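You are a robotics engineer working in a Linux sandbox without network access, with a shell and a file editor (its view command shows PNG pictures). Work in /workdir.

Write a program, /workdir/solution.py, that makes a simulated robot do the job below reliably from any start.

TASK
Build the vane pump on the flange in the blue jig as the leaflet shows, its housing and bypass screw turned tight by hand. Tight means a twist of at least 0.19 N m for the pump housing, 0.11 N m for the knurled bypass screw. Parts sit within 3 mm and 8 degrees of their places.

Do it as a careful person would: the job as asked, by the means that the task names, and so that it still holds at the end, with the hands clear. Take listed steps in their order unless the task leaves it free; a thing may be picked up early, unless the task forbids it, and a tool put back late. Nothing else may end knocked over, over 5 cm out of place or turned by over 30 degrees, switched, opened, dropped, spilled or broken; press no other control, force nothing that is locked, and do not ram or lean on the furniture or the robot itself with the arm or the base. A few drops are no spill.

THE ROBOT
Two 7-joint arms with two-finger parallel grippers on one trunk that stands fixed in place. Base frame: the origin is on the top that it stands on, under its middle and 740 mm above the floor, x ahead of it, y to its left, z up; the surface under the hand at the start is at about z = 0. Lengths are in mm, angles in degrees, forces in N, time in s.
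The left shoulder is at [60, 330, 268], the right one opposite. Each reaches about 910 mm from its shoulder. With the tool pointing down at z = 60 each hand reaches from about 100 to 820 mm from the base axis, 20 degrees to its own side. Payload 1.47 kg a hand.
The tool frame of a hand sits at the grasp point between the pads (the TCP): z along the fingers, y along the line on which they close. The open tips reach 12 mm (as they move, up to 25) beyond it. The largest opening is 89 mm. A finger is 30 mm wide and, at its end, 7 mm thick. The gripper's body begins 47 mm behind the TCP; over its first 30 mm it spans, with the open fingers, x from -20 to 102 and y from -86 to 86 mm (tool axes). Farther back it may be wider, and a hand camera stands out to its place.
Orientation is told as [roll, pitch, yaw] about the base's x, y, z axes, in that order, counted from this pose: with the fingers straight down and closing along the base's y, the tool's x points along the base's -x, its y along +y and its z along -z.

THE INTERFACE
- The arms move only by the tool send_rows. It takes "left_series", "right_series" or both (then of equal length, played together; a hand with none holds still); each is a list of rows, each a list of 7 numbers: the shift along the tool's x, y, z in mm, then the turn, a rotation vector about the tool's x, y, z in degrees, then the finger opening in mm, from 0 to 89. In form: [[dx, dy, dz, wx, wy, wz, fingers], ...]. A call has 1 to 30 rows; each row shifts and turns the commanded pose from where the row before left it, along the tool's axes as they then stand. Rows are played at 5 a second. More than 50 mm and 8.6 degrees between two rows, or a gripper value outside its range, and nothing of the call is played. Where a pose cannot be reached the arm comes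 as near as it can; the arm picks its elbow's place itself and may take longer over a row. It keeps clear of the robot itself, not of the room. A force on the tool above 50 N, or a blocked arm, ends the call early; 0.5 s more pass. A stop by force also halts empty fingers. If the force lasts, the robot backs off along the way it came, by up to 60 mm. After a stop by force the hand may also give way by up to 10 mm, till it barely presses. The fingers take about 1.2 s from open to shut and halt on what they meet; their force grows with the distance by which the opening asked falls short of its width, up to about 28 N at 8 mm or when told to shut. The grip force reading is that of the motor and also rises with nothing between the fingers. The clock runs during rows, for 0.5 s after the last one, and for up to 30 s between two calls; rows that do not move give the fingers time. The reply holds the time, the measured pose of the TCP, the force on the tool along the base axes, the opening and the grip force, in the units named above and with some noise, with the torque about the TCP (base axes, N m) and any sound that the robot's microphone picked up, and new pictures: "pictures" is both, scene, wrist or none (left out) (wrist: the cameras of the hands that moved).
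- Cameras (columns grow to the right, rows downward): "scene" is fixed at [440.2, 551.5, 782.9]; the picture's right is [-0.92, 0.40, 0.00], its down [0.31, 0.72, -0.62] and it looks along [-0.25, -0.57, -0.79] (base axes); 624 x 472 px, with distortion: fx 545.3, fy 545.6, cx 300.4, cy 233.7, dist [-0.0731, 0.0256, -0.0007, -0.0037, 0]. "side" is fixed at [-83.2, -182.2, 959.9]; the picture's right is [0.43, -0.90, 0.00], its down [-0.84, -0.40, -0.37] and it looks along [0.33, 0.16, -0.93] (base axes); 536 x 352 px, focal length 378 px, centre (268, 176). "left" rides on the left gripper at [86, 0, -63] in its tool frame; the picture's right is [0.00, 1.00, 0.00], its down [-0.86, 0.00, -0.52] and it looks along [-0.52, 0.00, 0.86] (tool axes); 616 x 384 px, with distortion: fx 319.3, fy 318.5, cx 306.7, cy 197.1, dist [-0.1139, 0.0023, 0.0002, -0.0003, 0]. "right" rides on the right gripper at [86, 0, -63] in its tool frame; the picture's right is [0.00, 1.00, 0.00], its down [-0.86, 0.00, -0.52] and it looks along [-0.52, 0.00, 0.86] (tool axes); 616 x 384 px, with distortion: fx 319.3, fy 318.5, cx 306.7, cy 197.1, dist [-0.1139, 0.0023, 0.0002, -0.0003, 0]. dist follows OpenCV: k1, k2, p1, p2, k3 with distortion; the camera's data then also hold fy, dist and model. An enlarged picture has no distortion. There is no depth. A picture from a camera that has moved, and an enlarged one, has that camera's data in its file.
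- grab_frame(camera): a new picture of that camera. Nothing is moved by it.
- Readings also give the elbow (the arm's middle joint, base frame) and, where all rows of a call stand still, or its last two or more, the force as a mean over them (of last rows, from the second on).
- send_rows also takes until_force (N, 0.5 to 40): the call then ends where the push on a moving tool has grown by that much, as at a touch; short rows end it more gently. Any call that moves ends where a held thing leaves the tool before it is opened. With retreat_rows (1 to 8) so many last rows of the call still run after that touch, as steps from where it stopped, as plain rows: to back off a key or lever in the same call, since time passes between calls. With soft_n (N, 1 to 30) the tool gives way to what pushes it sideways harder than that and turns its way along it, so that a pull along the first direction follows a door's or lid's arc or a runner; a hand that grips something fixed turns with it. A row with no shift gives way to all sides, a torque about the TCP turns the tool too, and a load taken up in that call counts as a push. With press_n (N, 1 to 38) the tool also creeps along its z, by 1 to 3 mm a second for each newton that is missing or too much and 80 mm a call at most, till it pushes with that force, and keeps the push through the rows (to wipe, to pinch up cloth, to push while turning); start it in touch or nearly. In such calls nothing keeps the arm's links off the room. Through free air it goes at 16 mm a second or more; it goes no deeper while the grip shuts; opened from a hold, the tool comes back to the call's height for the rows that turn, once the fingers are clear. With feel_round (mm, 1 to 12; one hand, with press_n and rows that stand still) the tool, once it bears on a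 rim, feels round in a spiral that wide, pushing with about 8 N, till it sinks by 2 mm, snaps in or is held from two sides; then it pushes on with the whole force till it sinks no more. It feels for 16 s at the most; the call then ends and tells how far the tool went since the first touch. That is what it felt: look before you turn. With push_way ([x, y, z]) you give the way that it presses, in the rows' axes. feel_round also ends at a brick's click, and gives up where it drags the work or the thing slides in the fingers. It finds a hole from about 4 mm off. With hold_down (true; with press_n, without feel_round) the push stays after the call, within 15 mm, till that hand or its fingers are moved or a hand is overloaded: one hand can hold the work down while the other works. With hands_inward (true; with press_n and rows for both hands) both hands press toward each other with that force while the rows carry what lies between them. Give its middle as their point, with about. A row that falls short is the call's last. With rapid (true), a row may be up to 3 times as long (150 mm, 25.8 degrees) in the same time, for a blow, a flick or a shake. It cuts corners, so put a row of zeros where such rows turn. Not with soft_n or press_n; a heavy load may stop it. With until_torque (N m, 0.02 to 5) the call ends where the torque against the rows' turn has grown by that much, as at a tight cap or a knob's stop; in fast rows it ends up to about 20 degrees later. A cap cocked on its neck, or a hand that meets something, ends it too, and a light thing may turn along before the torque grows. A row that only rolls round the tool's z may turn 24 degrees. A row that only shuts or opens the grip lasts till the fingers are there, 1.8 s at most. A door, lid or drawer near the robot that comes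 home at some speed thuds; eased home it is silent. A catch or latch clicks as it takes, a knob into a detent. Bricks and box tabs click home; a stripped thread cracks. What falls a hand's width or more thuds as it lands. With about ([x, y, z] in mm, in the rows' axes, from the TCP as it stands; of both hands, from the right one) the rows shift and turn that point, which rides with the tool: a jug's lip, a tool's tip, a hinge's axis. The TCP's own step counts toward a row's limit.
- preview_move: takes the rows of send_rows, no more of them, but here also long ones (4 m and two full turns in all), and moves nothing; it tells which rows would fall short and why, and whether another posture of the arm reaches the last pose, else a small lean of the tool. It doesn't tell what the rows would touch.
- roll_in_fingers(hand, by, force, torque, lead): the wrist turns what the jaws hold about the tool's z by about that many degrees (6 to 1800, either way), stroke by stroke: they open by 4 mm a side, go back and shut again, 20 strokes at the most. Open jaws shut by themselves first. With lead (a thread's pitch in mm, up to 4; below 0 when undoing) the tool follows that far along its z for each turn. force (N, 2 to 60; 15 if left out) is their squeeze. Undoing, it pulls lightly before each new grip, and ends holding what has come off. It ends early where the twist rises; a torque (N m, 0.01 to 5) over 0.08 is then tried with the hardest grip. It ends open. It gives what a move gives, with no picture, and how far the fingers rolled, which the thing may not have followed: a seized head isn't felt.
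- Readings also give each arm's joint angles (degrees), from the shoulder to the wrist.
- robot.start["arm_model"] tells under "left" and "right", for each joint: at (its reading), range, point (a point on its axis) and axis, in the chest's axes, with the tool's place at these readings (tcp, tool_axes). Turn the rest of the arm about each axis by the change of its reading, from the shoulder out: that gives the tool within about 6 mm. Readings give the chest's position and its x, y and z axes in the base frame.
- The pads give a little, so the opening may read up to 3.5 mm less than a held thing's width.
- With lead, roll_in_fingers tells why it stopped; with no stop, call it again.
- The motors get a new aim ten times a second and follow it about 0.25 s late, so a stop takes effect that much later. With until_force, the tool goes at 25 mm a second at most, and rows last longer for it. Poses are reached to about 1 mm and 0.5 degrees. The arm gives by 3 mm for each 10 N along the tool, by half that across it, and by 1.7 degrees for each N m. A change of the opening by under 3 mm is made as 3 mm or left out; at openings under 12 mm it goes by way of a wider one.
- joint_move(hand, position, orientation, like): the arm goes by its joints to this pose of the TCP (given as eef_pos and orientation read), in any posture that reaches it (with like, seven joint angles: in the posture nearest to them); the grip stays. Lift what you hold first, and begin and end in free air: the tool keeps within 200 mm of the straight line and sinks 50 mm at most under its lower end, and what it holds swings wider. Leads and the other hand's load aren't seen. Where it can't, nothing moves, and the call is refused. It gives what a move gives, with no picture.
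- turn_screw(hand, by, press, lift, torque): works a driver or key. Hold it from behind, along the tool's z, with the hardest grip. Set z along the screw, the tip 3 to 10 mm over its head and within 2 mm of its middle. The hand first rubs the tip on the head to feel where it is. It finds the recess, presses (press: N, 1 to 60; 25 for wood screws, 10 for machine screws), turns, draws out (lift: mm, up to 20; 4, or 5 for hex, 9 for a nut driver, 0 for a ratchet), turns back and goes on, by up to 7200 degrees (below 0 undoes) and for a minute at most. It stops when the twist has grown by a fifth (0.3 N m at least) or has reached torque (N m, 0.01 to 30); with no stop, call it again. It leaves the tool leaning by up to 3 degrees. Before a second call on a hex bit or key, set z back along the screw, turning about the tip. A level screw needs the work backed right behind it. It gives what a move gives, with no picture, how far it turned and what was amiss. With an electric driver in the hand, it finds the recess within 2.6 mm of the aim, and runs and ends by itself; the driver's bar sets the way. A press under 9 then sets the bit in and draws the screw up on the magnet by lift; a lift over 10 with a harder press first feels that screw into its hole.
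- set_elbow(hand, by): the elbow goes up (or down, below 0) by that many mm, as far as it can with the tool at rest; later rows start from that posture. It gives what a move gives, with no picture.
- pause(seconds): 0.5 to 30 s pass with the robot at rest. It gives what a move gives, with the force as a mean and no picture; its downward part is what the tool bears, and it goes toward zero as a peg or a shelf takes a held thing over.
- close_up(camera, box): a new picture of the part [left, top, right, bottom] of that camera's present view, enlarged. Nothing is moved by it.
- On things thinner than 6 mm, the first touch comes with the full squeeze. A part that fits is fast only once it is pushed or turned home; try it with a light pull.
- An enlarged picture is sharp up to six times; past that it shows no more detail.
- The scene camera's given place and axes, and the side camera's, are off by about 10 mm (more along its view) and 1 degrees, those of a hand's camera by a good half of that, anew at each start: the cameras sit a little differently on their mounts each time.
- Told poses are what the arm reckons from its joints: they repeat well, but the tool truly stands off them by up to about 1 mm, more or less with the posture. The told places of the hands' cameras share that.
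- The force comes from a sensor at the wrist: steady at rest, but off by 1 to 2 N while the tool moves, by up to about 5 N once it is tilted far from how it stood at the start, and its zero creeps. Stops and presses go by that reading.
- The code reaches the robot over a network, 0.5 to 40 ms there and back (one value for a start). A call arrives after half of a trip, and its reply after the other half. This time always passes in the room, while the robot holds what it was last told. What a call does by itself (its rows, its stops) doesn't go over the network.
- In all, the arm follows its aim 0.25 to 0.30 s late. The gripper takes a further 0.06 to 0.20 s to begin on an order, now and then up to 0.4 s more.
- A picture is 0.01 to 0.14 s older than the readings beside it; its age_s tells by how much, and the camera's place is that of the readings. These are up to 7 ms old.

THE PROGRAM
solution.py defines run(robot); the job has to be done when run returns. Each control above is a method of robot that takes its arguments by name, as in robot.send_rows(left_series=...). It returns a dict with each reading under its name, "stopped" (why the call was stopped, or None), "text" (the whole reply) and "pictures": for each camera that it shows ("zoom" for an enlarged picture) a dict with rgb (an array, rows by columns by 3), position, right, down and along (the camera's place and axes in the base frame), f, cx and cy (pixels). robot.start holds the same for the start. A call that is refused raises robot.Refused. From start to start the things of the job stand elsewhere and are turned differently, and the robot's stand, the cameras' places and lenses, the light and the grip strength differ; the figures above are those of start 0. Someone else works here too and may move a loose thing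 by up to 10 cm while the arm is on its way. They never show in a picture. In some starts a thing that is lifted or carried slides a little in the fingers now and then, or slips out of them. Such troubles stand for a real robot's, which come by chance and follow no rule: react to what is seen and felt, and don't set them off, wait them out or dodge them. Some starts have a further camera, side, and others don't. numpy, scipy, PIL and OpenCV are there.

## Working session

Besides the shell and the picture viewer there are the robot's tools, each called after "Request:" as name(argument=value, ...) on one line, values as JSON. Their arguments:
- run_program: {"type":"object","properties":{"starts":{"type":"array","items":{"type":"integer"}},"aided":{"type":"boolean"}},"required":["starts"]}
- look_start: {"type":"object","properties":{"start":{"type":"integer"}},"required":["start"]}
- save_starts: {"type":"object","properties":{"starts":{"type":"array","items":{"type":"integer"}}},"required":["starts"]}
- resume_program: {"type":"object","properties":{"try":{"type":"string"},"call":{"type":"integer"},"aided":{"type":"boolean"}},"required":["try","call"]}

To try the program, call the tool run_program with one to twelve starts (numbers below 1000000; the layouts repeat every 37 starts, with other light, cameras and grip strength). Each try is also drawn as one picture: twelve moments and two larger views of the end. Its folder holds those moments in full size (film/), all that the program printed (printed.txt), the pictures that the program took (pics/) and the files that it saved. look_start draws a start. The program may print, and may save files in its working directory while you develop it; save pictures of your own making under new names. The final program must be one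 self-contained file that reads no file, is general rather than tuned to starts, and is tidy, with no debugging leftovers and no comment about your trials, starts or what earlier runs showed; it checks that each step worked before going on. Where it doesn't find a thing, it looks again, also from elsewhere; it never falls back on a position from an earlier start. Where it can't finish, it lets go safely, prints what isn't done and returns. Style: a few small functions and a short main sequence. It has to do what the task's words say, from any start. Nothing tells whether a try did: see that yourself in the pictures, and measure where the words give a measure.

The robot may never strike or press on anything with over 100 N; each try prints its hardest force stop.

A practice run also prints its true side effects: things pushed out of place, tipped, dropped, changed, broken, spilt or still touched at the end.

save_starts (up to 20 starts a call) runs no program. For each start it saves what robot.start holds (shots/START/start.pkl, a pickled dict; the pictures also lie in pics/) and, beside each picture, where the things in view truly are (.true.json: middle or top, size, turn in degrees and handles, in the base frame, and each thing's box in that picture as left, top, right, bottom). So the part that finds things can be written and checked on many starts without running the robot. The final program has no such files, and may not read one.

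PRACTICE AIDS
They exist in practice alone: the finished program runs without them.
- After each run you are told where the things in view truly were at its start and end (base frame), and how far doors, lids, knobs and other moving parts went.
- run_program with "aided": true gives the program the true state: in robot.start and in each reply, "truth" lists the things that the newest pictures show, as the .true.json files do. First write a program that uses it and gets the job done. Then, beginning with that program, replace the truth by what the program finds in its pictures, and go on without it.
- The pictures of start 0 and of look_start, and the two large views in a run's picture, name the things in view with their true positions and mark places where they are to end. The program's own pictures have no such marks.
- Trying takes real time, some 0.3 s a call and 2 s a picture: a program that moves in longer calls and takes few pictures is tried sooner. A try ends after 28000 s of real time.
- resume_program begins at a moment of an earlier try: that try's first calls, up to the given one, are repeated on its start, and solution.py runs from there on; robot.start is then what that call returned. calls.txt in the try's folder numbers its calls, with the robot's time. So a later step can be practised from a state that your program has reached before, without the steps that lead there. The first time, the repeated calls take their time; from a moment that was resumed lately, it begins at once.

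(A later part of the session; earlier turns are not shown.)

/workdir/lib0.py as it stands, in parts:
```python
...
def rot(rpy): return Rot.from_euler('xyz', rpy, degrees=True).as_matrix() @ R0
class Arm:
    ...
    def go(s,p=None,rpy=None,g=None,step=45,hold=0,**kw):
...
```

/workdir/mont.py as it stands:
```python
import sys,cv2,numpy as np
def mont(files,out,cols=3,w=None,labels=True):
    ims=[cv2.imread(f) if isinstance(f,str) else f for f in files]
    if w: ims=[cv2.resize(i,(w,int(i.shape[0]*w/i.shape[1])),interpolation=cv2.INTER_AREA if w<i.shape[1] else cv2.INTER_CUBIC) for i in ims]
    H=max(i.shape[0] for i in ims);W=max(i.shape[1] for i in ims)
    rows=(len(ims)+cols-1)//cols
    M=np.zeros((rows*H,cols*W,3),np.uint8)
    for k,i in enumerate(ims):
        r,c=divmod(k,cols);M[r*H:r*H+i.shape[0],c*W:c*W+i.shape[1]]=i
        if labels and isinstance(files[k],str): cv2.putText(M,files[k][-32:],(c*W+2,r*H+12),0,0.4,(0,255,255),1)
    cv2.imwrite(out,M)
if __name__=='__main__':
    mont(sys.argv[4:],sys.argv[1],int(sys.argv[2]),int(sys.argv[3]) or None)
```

View /tmp/m.png

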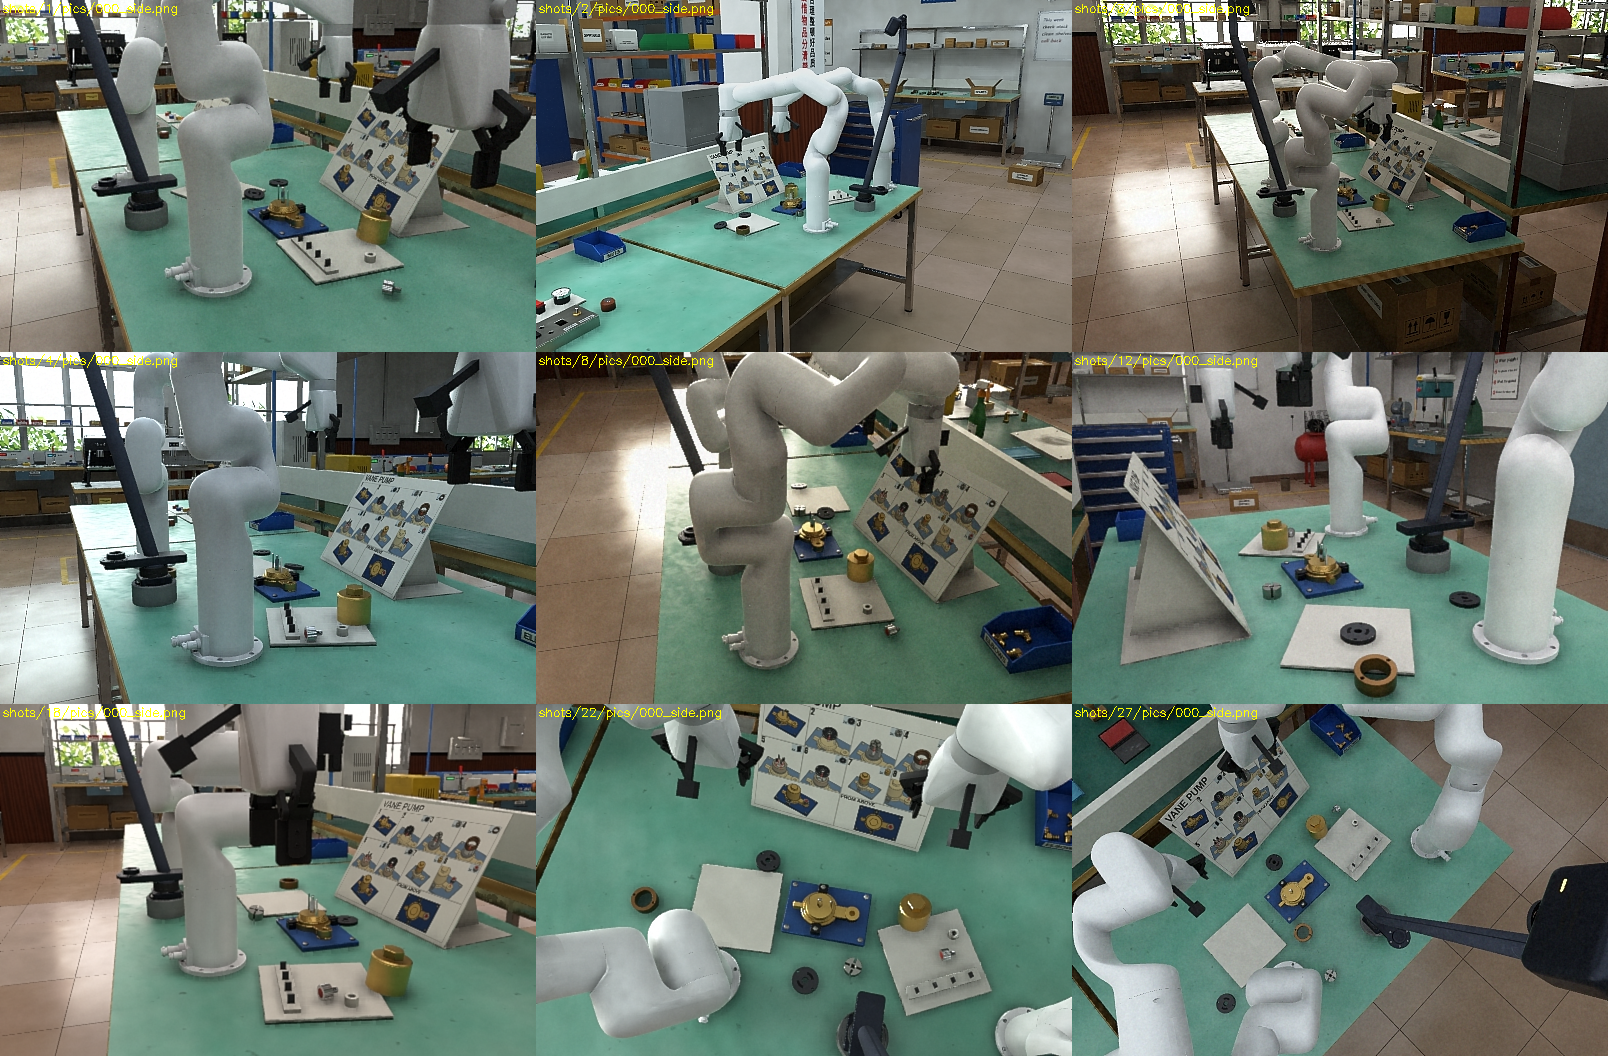

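Request:
run_program(starts=[0], aided=true)

```text
start 0: the program ran to its end; ended at 10 s after 14 calls; force stops 0; side effects: none; picture: runs/003_start0/film.png
truly, at the start (base frame, mm): carbon end plate middle [250.0, 318.0, 13.0], turned 176.0 degrees; slotted rotor middle [23.0, 200.0, 11.0], turned 97.0 degrees; cam ring middle [342.0, 46.0, 11.0], turned 49.0 degrees; carbon vane middle [190.0, -184.0, 19.0], turned 7.0 degrees; carbon vane middle [195.0, -224.0, 19.0], turned 7.0 degrees; carbon vane middle [199.0, -264.0, 19.0], turned 7.0 degrees; carbon vane middle [204.0, -303.0, 19.0], turned 7.0 degrees; carbon end plate middle [127.0, 21.0, 5.0], turned -1.0 degrees; pump housing middle [346.0, -117.0, 38.0], turned -59.0 degrees; knurled bypass screw middle [277.0, -256.0, 20.0], turned -39.0 degrees; leaflet middle [513.0, -60.0, 133.0], turned -91.0 degrees; kitting board middle [250.0, -238.0, 12.0], turned -83.0 degrees; brass elbow middle [541.0, -476.0, 12.0], turned -83.0 degrees; kitting board middle [250.0, 231.0, 4.0], turned -92.0 degrees; brass elbow middle [590.0, -476.0, 12.0], turned 167.0 degrees; brass elbow middle [541.0, -525.0, 12.0], turned 178.0 degrees
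truly, at the end (base frame, mm): carbon end plate middle [250.0, 318.0, 13.0], turned 176.0 degrees; slotted rotor middle [23.0, 200.0, 11.0], turned 97.0 degrees; cam ring middle [342.0, 46.0, 11.0], turned 49.0 degrees; carbon vane middle [190.0, -184.0, 19.0], turned 7.0 degrees; carbon vane middle [195.0, -224.0, 19.0], turned 7.0 degrees; carbon vane middle [199.0, -264.0, 19.0], turned 7.0 degrees; carbon vane middle [204.0, -303.0, 19.0], turned 7.0 degrees; carbon end plate middle [127.0, 21.0, 5.0], turned -1.0 degrees; pump housing middle [346.0, -117.0, 38.0], turned -59.0 degrees; knurled bypass screw middle [277.0, -256.0, 20.0], turned -39.0 degrees; kitting board middle [250.0, 231.0, 4.0], turned -92.0 degrees; leaflet middle [513.0, -60.0, 133.0], turned -91.0 degrees; kitting board middle [250.0, -238.0, 12.0], turned -83.0 degrees
go [300. 330. 360.] None 88.8 -> [300.4, 329.8, 360.3] [0.0, 0.0, 0.0] [0.0, -0.3, -0.1] 88.8 [41.1, -51.9, -22.2, 131.6, -17.5, 97.8, -155.5] None
go [380. -60. 300.] [0, -10, 0] 88.8 -> [380.3, -61.2, 300.4] [-0.1, -10.1, -0.1] [0.1, -0.2, -0.1] 88.8 [70.9, -19.5, -23.7, 124.8, -16.6, 67.2, -126.2] None
taken
1.61 times; it has an f, cx and cy of its own {'position': array([283.8, -60.5, 348.6]), 'right': array([ 0.0028,  1.    , -0.0021]), 'down': array([ 0.7516, -0.0008,  0.6596]), 'along': array([ 0.6596, -0.0035, -0.7516]), 'f': 514.7, 'cx': 517.7, 'cy': 379.8, 'age_s': 0.041} (385, 616, 3)
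1.59 times; it has an f, cx and cy of its own {'position': array([283.8, -60.5, 348.6]), 'right': array([ 0.0029,  1.    , -0.002 ]), 'down': array([ 0.7516, -0.0008,  0.6596]), 'along': array([ 0.6596, -0.0035, -0.7516]), 'f': 508.0, 'cx': 85.4, 'cy': 379.9, 'age_s': 0.027} (385, 616, 3)
1.71 times; it has an f, cx and cy of its own {'position': array([283.8, -60.5, 348.6]), 'right': array([ 0.0029,  1.    , -0.002 ]), 'down': array([ 0.7516, -0.0009,  0.6596]), 'along': array([ 0.6596, -0.0035, -0.7516]), 'f': 546.4, 'cx': 518.4, 'cy': 127.0, 'age_s': 0.047} (385, 616, 3)
1.70 times; it has an f, cx and cy of its own {'position': array([283.8, -60.5, 348.6]), 'right': array([ 0.0029,  1.    , -0.002 ]), 'down': array([ 0.7516, -0.0009,  0.6596]), 'along': array([ 0.6596, -0.0035, -0.7516]), 'f': 541.5, 'cx': 84.6, 'cy': 127.0, 'age_s': 0.044} (385, 616, 3)
go [ 300. -350.  360.] [0, 0, 0] 88.8 -> [300.8, -348.9, 360.5] [0.0, 0.0, 0.0] [0.1, 0.0, 0.3] 88.8 [56.2, -59.3, -29.8, 130.1, -26.1, 104.0, -146.9] None
2.13 times; it has an f, cx and cy of its own
4.28 times; it has an f, cx and cy of its own
go [250.   0. 120.] [0, 0, 0] 88.8 -> [249.8, 0.3, 119.6] [-0.1, 0.1, 0.1] [0.0, 0.2, 0.2] 88.8 [78.2, -7.4, -18.1, 144.2, -3.4, 43.0, -117.4] None
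taken
1.77 times; it has an f, cx and cy of its own
```

```bash
cd /workdir; ls runs/003_start0 runs/003_start0/pics; cat runs/003_start0/calls.txt; python3 - <<'E'
import cv2,glob
from mont import mont
f=sorted(glob.glob('runs/003_start0/pics/*.png'));print(f)
z=[x for x in f if 'zoom' in x]
mont([cv2.imread(x)[::-1,::-1] for x in z[:4]][::-1],'/tmp/m.png',2,900)
mont(z[4:]+[[x for x in f if 'right' in x][-1]],'/tmp/m2.png',2,900)
E
```

```text
runs/003_start0:
calls.txt
film
film.png
pics
printed.txt
solution.py

runs/003_start0/pics:
000_left.json
000_left.png
000_right.json
000_right.png
000_scene.json
000_scene.png
000_side.json
000_side.png
003_right.json
003_right.png
004_zoom.json
004_zoom.png
005_zoom.json
005_zoom.png
006_zoom.json
006_zoom.png
008_zoom.json
008_zoom.png
010_side.json
010_side.png
011_zoom.json
011_zoom.png
012_zoom.json
012_zoom.png
015_right.json
015_right.png
016_zoom.json
016_zoom.png
1 2.6 s send_rows
2 4.9 s send_rows
3 5.0 s grab_frame
4 5.0 s close_up
5 5.0 s close_up
6 5.0 s close_up
7 5.0 s close_up
8 7.8 s send_rows
9 7.8 s grab_frame
10 7.8 s close_up
11 7.9 s close_up
12 10.4 s send_rows
13 10.4 s grab_frame
14 10.5 s close_up
['runs/003_start0/pics/000_left.png', 'runs/003_start0/pics/000_right.png', 'runs/003_start0/pics/000_scene.png', 'runs/003_start0/pics/000_side.png', 'runs/003_start0/pics/003_right.png', 'runs/003_start0/pics/004_zoom.png', 'runs/003_start0/pics/005_zoom.png', 'runs/003_start0/pics/006_zoom.png', 'runs/003_start0/pics/008_zoom.png', 'runs/003_start0/pics/010_side.png', 'runs/003_start0/pics/011_zoom.png', 'runs/003_start0/pics/012_zoom.png', 'runs/003_start0/pics/015_right.png', 'runs/003_start0/pics/016_zoom.png']
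```

View /tmp/m.png

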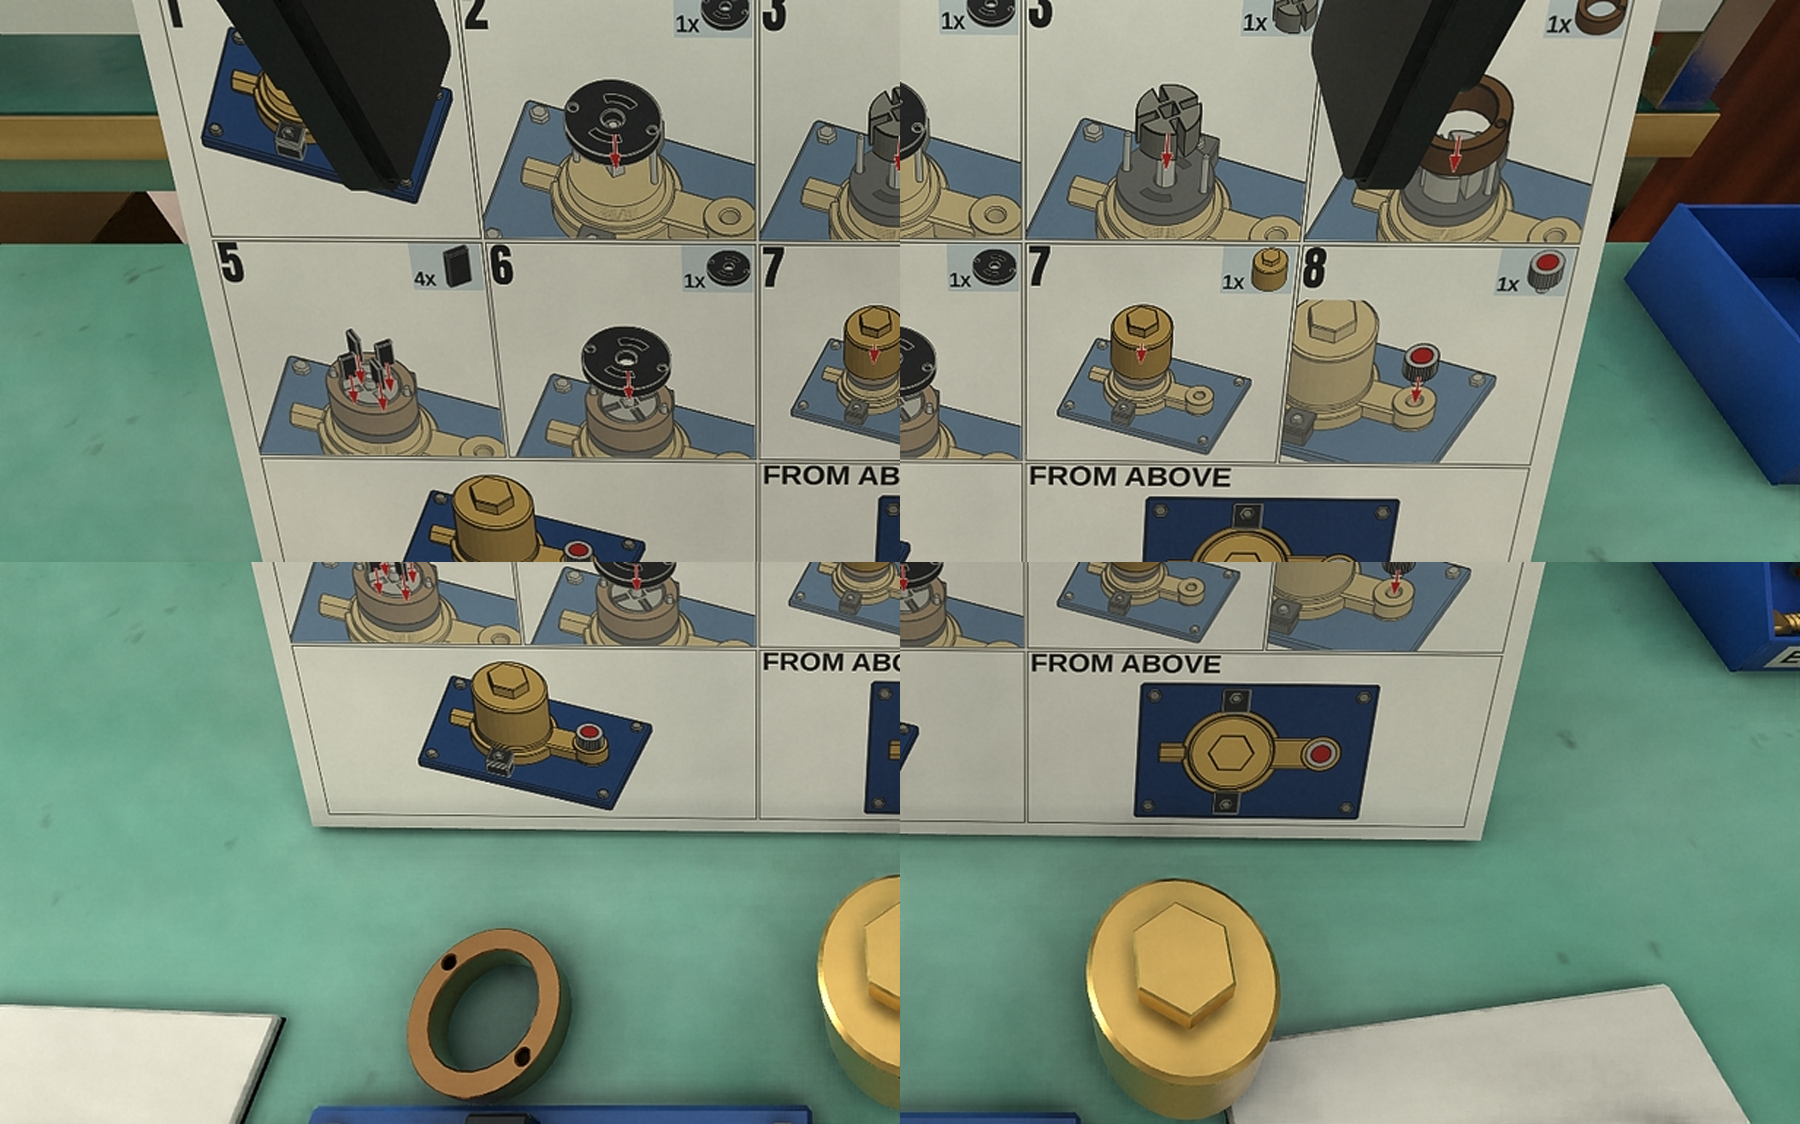

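View /tmp/m2.png

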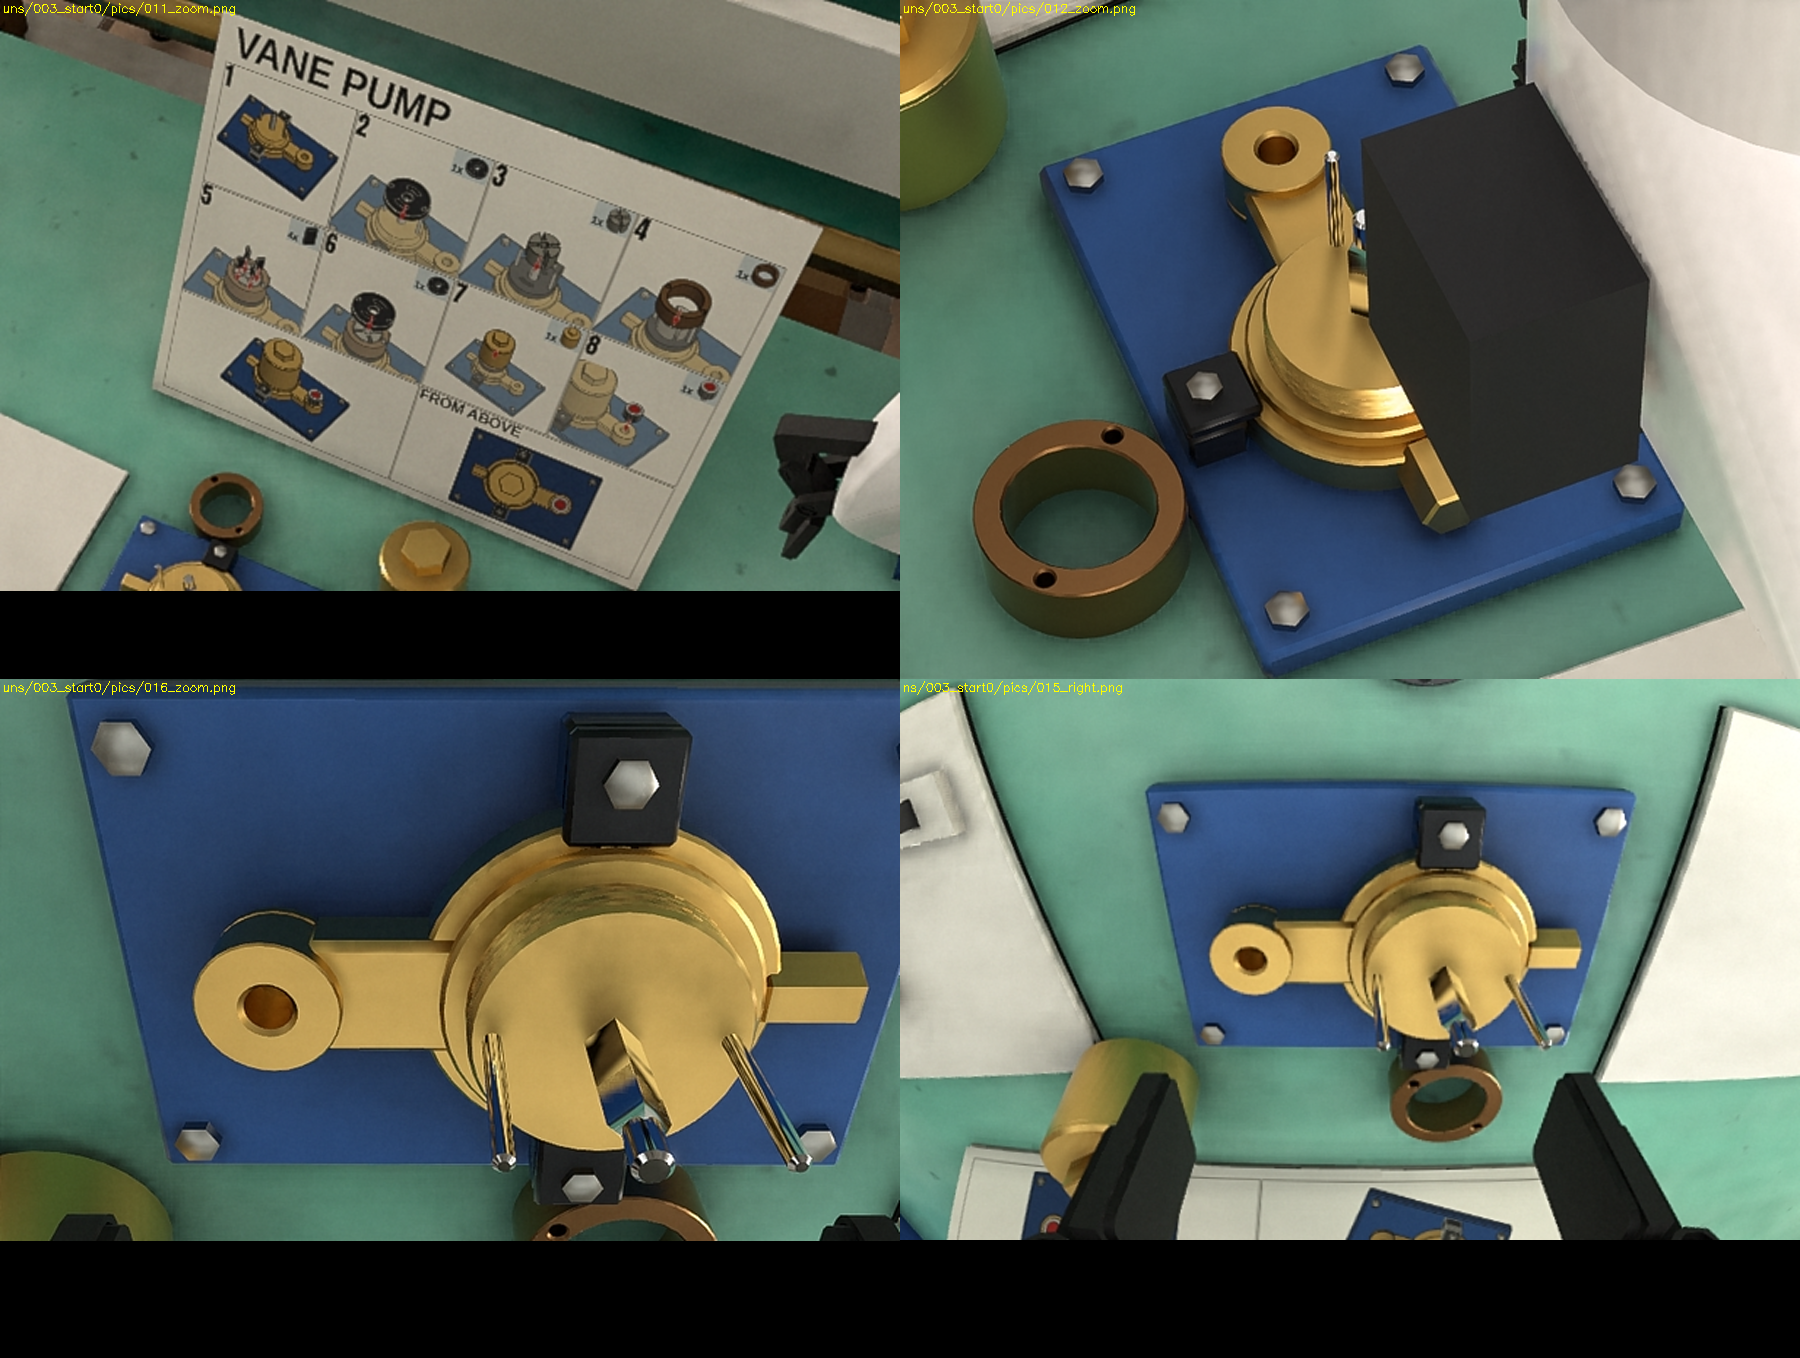

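```bash
cd /workdir; cat >> lib0.py <<'E'
def project(pic,P):
    d=np.atleast_2d(np.array(P,float))-pic['position']
    z=d@pic['along'];x=d@pic['right']/z;y=d@pic['down']/z
    if pic.get('dist') is not None:
        k1,k2,p1,p2,k3=pic['dist'];r=x*x+y*y;k=1+k1*r+k2*r*r+k3*r**3
        x,y=x*k+2*p1*x*y+p2*(r+2*x*x),y*k+p1*(r+2*y*y)+2*p2*x*y
    return np.c_[pic['f']*x+pic['cx'],pic.get('fy',pic['f'])*y+pic['cy']]
SAVE={}
def zoom(robot,cam,P,rad,name,pic=None):
    if pic is None:
        r=robot.grab_frame(camera=cam);pic=r['pictures'][cam];SAVE[name+'_full']=dict(pic,reply={k:v for k,v in r.items() if k!='pictures'})
    u,v=project(pic,P)[0];h=rad*pic['f']/((np.array(P)-pic['position'])@pic['along'])
    r=robot.close_up(camera=cam,box=[int(max(0,u-h)),int(max(0,v-h)),int(min(615,u+h)),int(min(383,v+h))])
    print(name,r['text'],list(r))
    SAVE[name]=r['pictures']['zoom'];cv2.imwrite(name+'.png',SAVE[name]['rgb'][...,::-1])
    pickle.dump(SAVE,open('save.pkl','wb'))
    return pic
def campose(P,dist,rpy):
    R=rot(rpy);al=R@np.array([-.515,0,.857]);c=np.array(P,float)-al*dist
    return c-R@np.array([86,0,-63.])
E
cat lib0.py > solution.py; cat >> solution.py <<'E'
def run(robot):
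    L=Arm(robot,'left');R=Arm(robot,'right')
    L.go([300,330,360])
    R.go([400,-60,300],[0,-22,0])
    for j in range(2):
      for i in range(4):
        u=[170,265,360,455][i];v=[130,215][j]
        robot.close_up(camera='right',box=[u-55,v-45,u+55,v+45])
    R.go([300,-300,300],[0,0,0])
    R.go(campose([277,-256,20],170,[0,25,0]),[0,25,0]);zoom(robot,'right',[277,-256,20],25,'screw1')
    R.go(campose([277,-256,20],170,[0,0,-40]),[0,0,-40]);zoom(robot,'right',[277,-256,20],25,'screw2')
    R.go(campose([277,-256,20],170,[0,0,50]),[0,0,50]);zoom(robot,'right',[277,-256,20],25,'screw3')
    R.go(campose([195,-224,25],170,[0,0,50]),[0,0,50]);zoom(robot,'right',[195,-224,25],20,'vane1')
    R.go(campose([195,-224,25],170,[0,25,90]),[0,25,90]);zoom(robot,'right',[195,-224,25],20,'vane2')
    R.go([300,-350,300],[0,0,0])
    L.go(campose([250,318,17],170,[0,25,0]),[0,25,0]);zoom(robot,'left',[250,318,17],30,'plate1')
    L.go([250,200,200],[0,0,-90])
    L.go(campose([23,200,22],170,[0,25,-120]),[0,25,-120]);zoom(robot,'left',[23,200,22],20,'rotor1')
    L.go(campose([23,200,22],170,[0,0,-120]),[0,0,-120]);zoom(robot,'left',[23,200,15],24,'rotor2')
    L.go([250,200,200],[0,0,-90])
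    L.go(campose([342,46,22],190,[0,28,0]),[0,28,0]);zoom(robot,'left',[342,46,22],30,'ring1')
    L.go(campose([250,20,60],170,[0,28,0]),[0,28,0]);zoom(robot,'left',[250,20,60],35,'fl1')
    L.go(campose([250,20,60],170,[0,-20,0]),[0,-20,0]);zoom(robot,'left',[250,20,60],35,'fl2')
    L.go(campose([250,20,60],170,[0,-20,-60]),[0,-20,-60]);zoom(robot,'left',[250,20,60],35,'fl3')
    L.go(campose([250,20,60],170,[0,0,-120]),[0,0,-120]);zoom(robot,'left',[250,20,60],35,'fl4')
    L.go(campose([250,20,60],170,[0,0,-180]),[0,0,-179]);zoom(robot,'left',[250,20,60],35,'fl5')
    print(L.last.get('truth'))
    print(robot.start.get('truth'))
E
```

```text
(no output)
```

Request:
run_program(starts=[0], aided=true)

```text
start 0: the program ran to its end; ended at 43 s after 56 calls; force stops 0; side effects: none; picture: runs/004_start0/film.png
truly, at the start (base frame, mm): carbon end plate middle [250.0, 318.0, 13.0], turned 176.0 degrees; slotted rotor middle [23.0, 200.0, 11.0], turned 97.0 degrees; cam ring middle [342.0, 46.0, 11.0], turned 49.0 degrees; carbon vane middle [190.0, -184.0, 19.0], turned 7.0 degrees; carbon vane middle [195.0, -224.0, 19.0], turned 7.0 degrees; carbon vane middle [199.0, -264.0, 19.0], turned 7.0 degrees; carbon vane middle [204.0, -303.0, 19.0], turned 7.0 degrees; carbon end plate middle [127.0, 21.0, 5.0], turned -1.0 degrees; pump housing middle [346.0, -117.0, 38.0], turned -59.0 degrees; knurled bypass screw middle [277.0, -256.0, 20.0], turned -39.0 degrees; leaflet middle [513.0, -60.0, 133.0], turned -91.0 degrees; kitting board middle [250.0, -238.0, 12.0], turned -83.0 degrees; brass elbow middle [541.0, -476.0, 12.0], turned -83.0 degrees; kitting board middle [250.0, 231.0, 4.0], turned -92.0 degrees; brass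 elbow middle [590.0, -476.0, 12.0], turned 167.0 degrees; brass elbow middle [541.0, -525.0, 12.0], turned 178.0 degrees
truly, at the end (base frame, mm): carbon end plate middle [250.0, 318.0, 13.0], turned 176.0 degrees; slotted rotor middle [23.0, 200.0, 11.0], turned 97.0 degrees; cam ring middle [342.0, 46.0, 11.0], turned 49.0 degrees; carbon vane middle [190.0, -184.0, 19.0], turned 7.0 degrees; carbon vane middle [195.0, -224.0, 19.0], turned 7.0 degrees; carbon vane middle [199.0, -264.0, 19.0], turned 7.0 degrees; carbon vane middle [204.0, -303.0, 19.0], turned 7.0 degrees; carbon end plate middle [127.0, 21.0, 5.0], turned -1.0 degrees; pump housing middle [346.0, -117.0, 38.0], turned -59.0 degrees; knurled bypass screw middle [277.0, -256.0, 20.0], turned -39.0 degrees; kitting board middle [250.0, 231.0, 4.0], turned -92.0 degrees; kitting board middle [250.0, -238.0, 12.0], turned -83.0 degrees; leaflet middle [513.0, -60.0, 133.0], turned -91.0 degrees; brass elbow middle [541.0, -476.0, 12.0], turned -83.0 degrees; brass elbow middle [541.0, -525.0, 12.0], turned 178.0 degrees; brass elbow middle [590.0, -476.0, 12.0], turned 167.0 degrees
: [4.0, 20.0]}, {'name': 'brass elbow', 'centre': [541.0, -525.0, 12.0], 'size': [32.0, 31.0, 16.0], 'yaw': 178.0, 'tilt': 0, 'foot_top_z': [4.0, 20.0]}, {'name': 'brass elbow', 'centre': [590.0, -476.0, 12.0], 'size': [32.0, 31.0, 16.0], 'yaw': 167.0, 'tilt': 0, 'foot_top_z': [4.0, 20.0]}]
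[{'name': 'carbon end plate', 'centre': [250.0, 318.0, 13.0], 'size': [57.0, 57.0, 9.0], 'yaw': 176.0, 'tilt': 0, 'foot_top_z': [8.0, 17.0]}, {'name': 'slotted rotor', 'centre': [23.0, 200.0, 11.0], 'size': [36.0, 36.0, 22.0], 'yaw': 97.0, 'tilt': 0, 'foot_top_z': [0.0, 22.0]}, {'name': 'cam ring', 'centre': [342.0, 46.0, 11.0], 'size': [57.0, 57.0, 22.0], 'yaw': 49.0, 'tilt': 0, 'foot_top_z': [0.0, 22.0]}, {'name': 'carbon vane', 'centre': [190.0, -184.0, 19.0], 'size': [11.0, 4.0, 22.0], 'yaw': 7.0, 'tilt': 0, 'foot_top_z': [8.0, 30.0]}, {'name': 'carbon vane', 'centre': [195.0, -224.0, 19.0], 'size': [11.0, 4.0, 22.0], 'yaw': 7.0, 'tilt': 0, 'foot_top_z': [8.0, 30.0]}, {'name': 'carbon vane', 'centre': [199.0, -264.0, 19.0], 'size': [11.0, 4.0, 22.0], 'yaw': 7.0, 'tilt': 0, 'foot_top_z': [8.0, 30.0]}, {'name': 'carbon vane', 'centre': [204.0, -303.0, 19.0], 'size': [11.0, 4.0, 22.0], 'yaw': 7.0, 'tilt': 0, 'foot_top_z': [8.0, 30.0]}, {'name': 'carbon end plate', 'centre': [127.0, 21.0, 5.0], 'size': [57.0, 57.0, 9.0], 'yaw': -1.0, 'tilt': 0, 'foot_top_z': [0.0, 9.0]}, {'name': 'pump housing', 'centre': [346.0, -117.0, 38.0], 'size': [67.0, 67.0, 69.0], 'yaw': -59.0, 'tilt': 7, 'foot_top_z': [-1.0, 78.0]}, {'name': 'knurled bypass screw', 'centre': [277.0, -256.0, 20.0], 'size': [25.0, 24.0, 30.0], 'yaw': -39.0, 'tilt': 90, 'foot_top_z': [8.0, 32.0]}, {'name': 'leaflet', 'centre': [513.0, -60.0, 133.0], 'size': [420.0, 193.0, 265.0], 'yaw': -91.0, 'tilt': 0, 'foot_top_z': [0.0, 265.0]}, {'name': 'kitting board', 'centre': [250.0, -238.0, 12.0], 'size': [190.0, 190.0, 23.0], 'yaw': -83.0, 'tilt': 0, 'foot_top_z': [0.0, 23.0]}, {'name': 'brass elbow', 'centre': [541.0, -476.0, 12.0], 'size': [32.0, 31.0, 16.0], 'yaw': -83.0, 'tilt': 0, 'foot_top_z': [4.0, 20.0]}, {'name':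 'kitting board', 'centre': [250.0, 231.0, 4.0], 'size': [190.0, 190.0, 8.0], 'yaw': -92.0, 'tilt': 0, 'foot_top_z': [0.0, 8.0]}, {'name': 'brass elbow', 'centre': [590.0, -476.0, 12.0], 'size': [32.0, 31.0, 16.0], 'yaw': 167.0, 'tilt': 0, 'foot_top_z': [4.0, 20.0]}, {'name': 'brass elbow', 'centre': [541.0, -525.0, 12.0], 'size': [32.0, 31.0, 16.0], 'yaw': 178.0, 'tilt': 0, 'foot_top_z': [4.0, 20.0]}]
```

```bash
cd /workdir; ls runs/004_start0; cut -c1-220 runs/004_start0/printed.txt | grep ^go; grep screw1 runs/004_start0/printed.txt; python3 - <<'E'
import cv2,glob
from mont import mont
d='runs/004_start0/'
f=sorted(glob.glob(d+'pics/*zoom.png'))
mont([cv2.imread(x)[::-1,::-1] for x in f[:8]][::-1][1:7],'/tmp/m.png',3,None)
def c(n):
    i=cv2.imread(d+n+'.png')[:,90:-90].copy();cv2.putText(i,n,(5,15),0,.5,(0,255,255));return i
mont([c(n) for n in 'screw1 screw2 screw3 vane1 vane2 plate1 rotor1 rotor2 ring1 fl1 fl2 fl3 fl4 fl5'.split()],'/tmp/m2.png',4,None)
E
```

```text
calls.txt
film
film.png
fl1.png
fl2.png
fl3.png
fl4.png
fl5.png
pics
plate1.png
printed.txt
ring1.png
rotor1.png
rotor2.png
save.pkl
screw1.png
screw2.png
screw3.png
solution.py
vane1.png
vane2.png
go [300. 330. 360.] None 88.8 -> [300.4, 329.8, 360.3] [0.0, 0.0, 0.0] [0.0, -0.3, -0.1] 88.8 [41.1, -51.9, -22.2, 131.6, -17.5, 97.8, -155.5] None
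go [400. -60. 300.] [0, -22, 0] 88.8 -> [400.4, -61.0, 300.7] [0.0, -21.8, 0.0] [0.1, -0.2, -0.1] 88.8 [67.2, -22.0, -19.1, 130.6, -27.6, 58.2, -119.2] None
go [ 300. -300.  300.] [0, 0, 0] 88.8 -> [299.7, -300.6, 299.9] [0.3, 0.0, -0.2] [0.1, -0.1, 0.2] 88.8 [56.5, -59.2, -29.8, 142.0, -25.1, 93.0, -141.2] None
go [ 310.5 -256.    95.6] [0, 25, 0] 88.8 -> [310.2, -257.1, 95.8] [-0.2, 25.1, 0.1] [0.3, 0.0, 0.1] 88.8 [82.4, -20.9, -70.3, 147.2, -13.6, 65.8, -154.0] None
go [ 275.8 -255.   102.7] [0, 0, -40] 88.8 -> [276.3, -255.7, 102.3] [0.0, -0.1, -40.1] [0.1, -0.1, -0.1] 88.8 [46.7, -46.2, -34.1, 172.0, -30.5, 52.9, -98.7] None
go [ 276.  -257.2  102.7] [0, 0, 50] 88.8 -> [276.3, -257.6, 102.9] [0.3, -0.1, 49.9] [0.0, -0.1, 0.1] 88.8 [66.5, -62.1, -55.6, 169.4, -51.4, 68.2, -172.8] None
go [ 194.  -225.2  107.7] [0, 0, 50] 88.8 -> [201.5, -228.1, 107.0] [-0.4, 0.0, 49.8] [0.3, -0.3, 0.6] 88.8 [71.0, -77.9, -44.9, 178.6, -45.1, 79.0, -159.7] None
go [ 195.  -190.5  100.6] [0, 25, 90] 88.8 -> [202.9, -193.8, 99.8] [0.2, 25.1, 90.1] [0.2, -0.5, 0.2] 88.8 [119.1, -48.7, -61.9, 159.3, -46.0, 85.4, -173.1] None
go [ 300. -350.  300.] [0, 0, 0] 88.8 -> [307.5, -353.1, 299.6] [-0.2, 0.2, -0.1] [0.1, 0.0, 0.0] 88.8 [67.1, -70.7, -37.8, 138.9, -36.6, 104.2, -137.3] None
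go [283.5 318.   92.6] [0, 25, 0] 88.8 -> [283.5, 318.8, 92.1] [-0.1, 25.0, -0.1] [-0.1, -0.1, -0.1] 88.8 [50.2, -19.9, -49.1, 154.0, -13.5, 65.6, -165.4] None
go [250. 200. 200.] [0, 0, -90] 88.8 -> [250.4, 201.0, 199.5] [-0.2, -0.2, -89.8] [-0.2, -0.2, -0.2] 88.8 [114.8, -95.6, -48.1, 154.4, -52.8, 111.8, -175.3] None
go [  6.2 171.   97.6] [0, 25, -120] 88.8 -> [6.3, 172.1, 97.8] [0.2, 24.9, -120.0] [0.1, 0.1, 0.0] 88.8 [171.7, -51.8, -61.8, 161.8, -38.4, 83.4, -150.6] None
go [ 23.8 201.3 104.7] [0, 0, -120] 88.8 -> [14.2, 185.9, 100.9] [0.0, 13.4, -120.1] [0.0, 0.1, -0.1] 88.8 [155.8, -68.7, -51.5, 172.3, -42.9, 85.3, -151.8] None
go [250. 200. 200.] [0, 0, -90] 88.8 -> [228.2, 162.8, 219.5] [6.7, 11.4, -89.3] [-0.1, -0.2, -0.1] 88.8 [131.0, -77.4, -46.7, 148.3, -49.0, 112.5, -162.6] None
go [378.4  46.  115.7] [0, 28, 0] 88.8 -> [367.6, 26.1, 121.2] [12.6, 20.9, 5.3] [0.0, 0.1, -0.2] 88.8 [158.5, -56.8, -98.2, 106.9, -40.6, 89.7, -101.1] None
go [287.5  20.  133.7] [0, 28, 0] 88.8 -> [274.7, -1.4, 123.2] [12.5, 20.7, 5.1] [-0.2, -0.1, 0.0] 88.8 [159.3, -55.0, -93.3, 118.2, -37.7, 83.2, -90.5] None
go [220.3  20.  137.2] [0, -20, 0] 88.8 -> [207.6, -1.8, 119.2] [12.6, -26.4, -4.8] [-0.3, -0.2, -0.1] 88.8 [164.1, -28.9, -78.8, 141.0, -58.5, 73.8, -59.7] None
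go [235.1  45.8 137.2] [0, -20, -60] 88.8 -> [221.6, 23.3, 125.9] [11.7, -13.2, -63.6] [-0.1, -0.3, 0.0] 88.8 [139.2, -58.2, -67.2, 154.9, -74.8, 72.3, -121.6] None
go [250.8  21.3 142.7] [0, 0, -120] 88.8 -> [235.7, -0.8, 127.5] [-0.3, 13.2, -119.6] [0.1, -0.1, 0.0] 88.8 [175.3, -102.6, -65.8, 129.5, -82.9, 129.7, -175.3] None
go [251.6  20.  142.7] [0, 0, -179] 88.8 -> [235.8, -0.7, 127.7] [-0.2, 13.3, -119.5] [0.0, -0.2, -0.2] 88.8 [175.4, -102.5, -65.8, 129.5, -82.9, 129.7, -175.1] None
screw1 4.11 times; it has an f, cx and cy of its own ['stopped', 'text', '4.11 times; it has an f, cx and cy of its own', 'truth', 'pictures']
```

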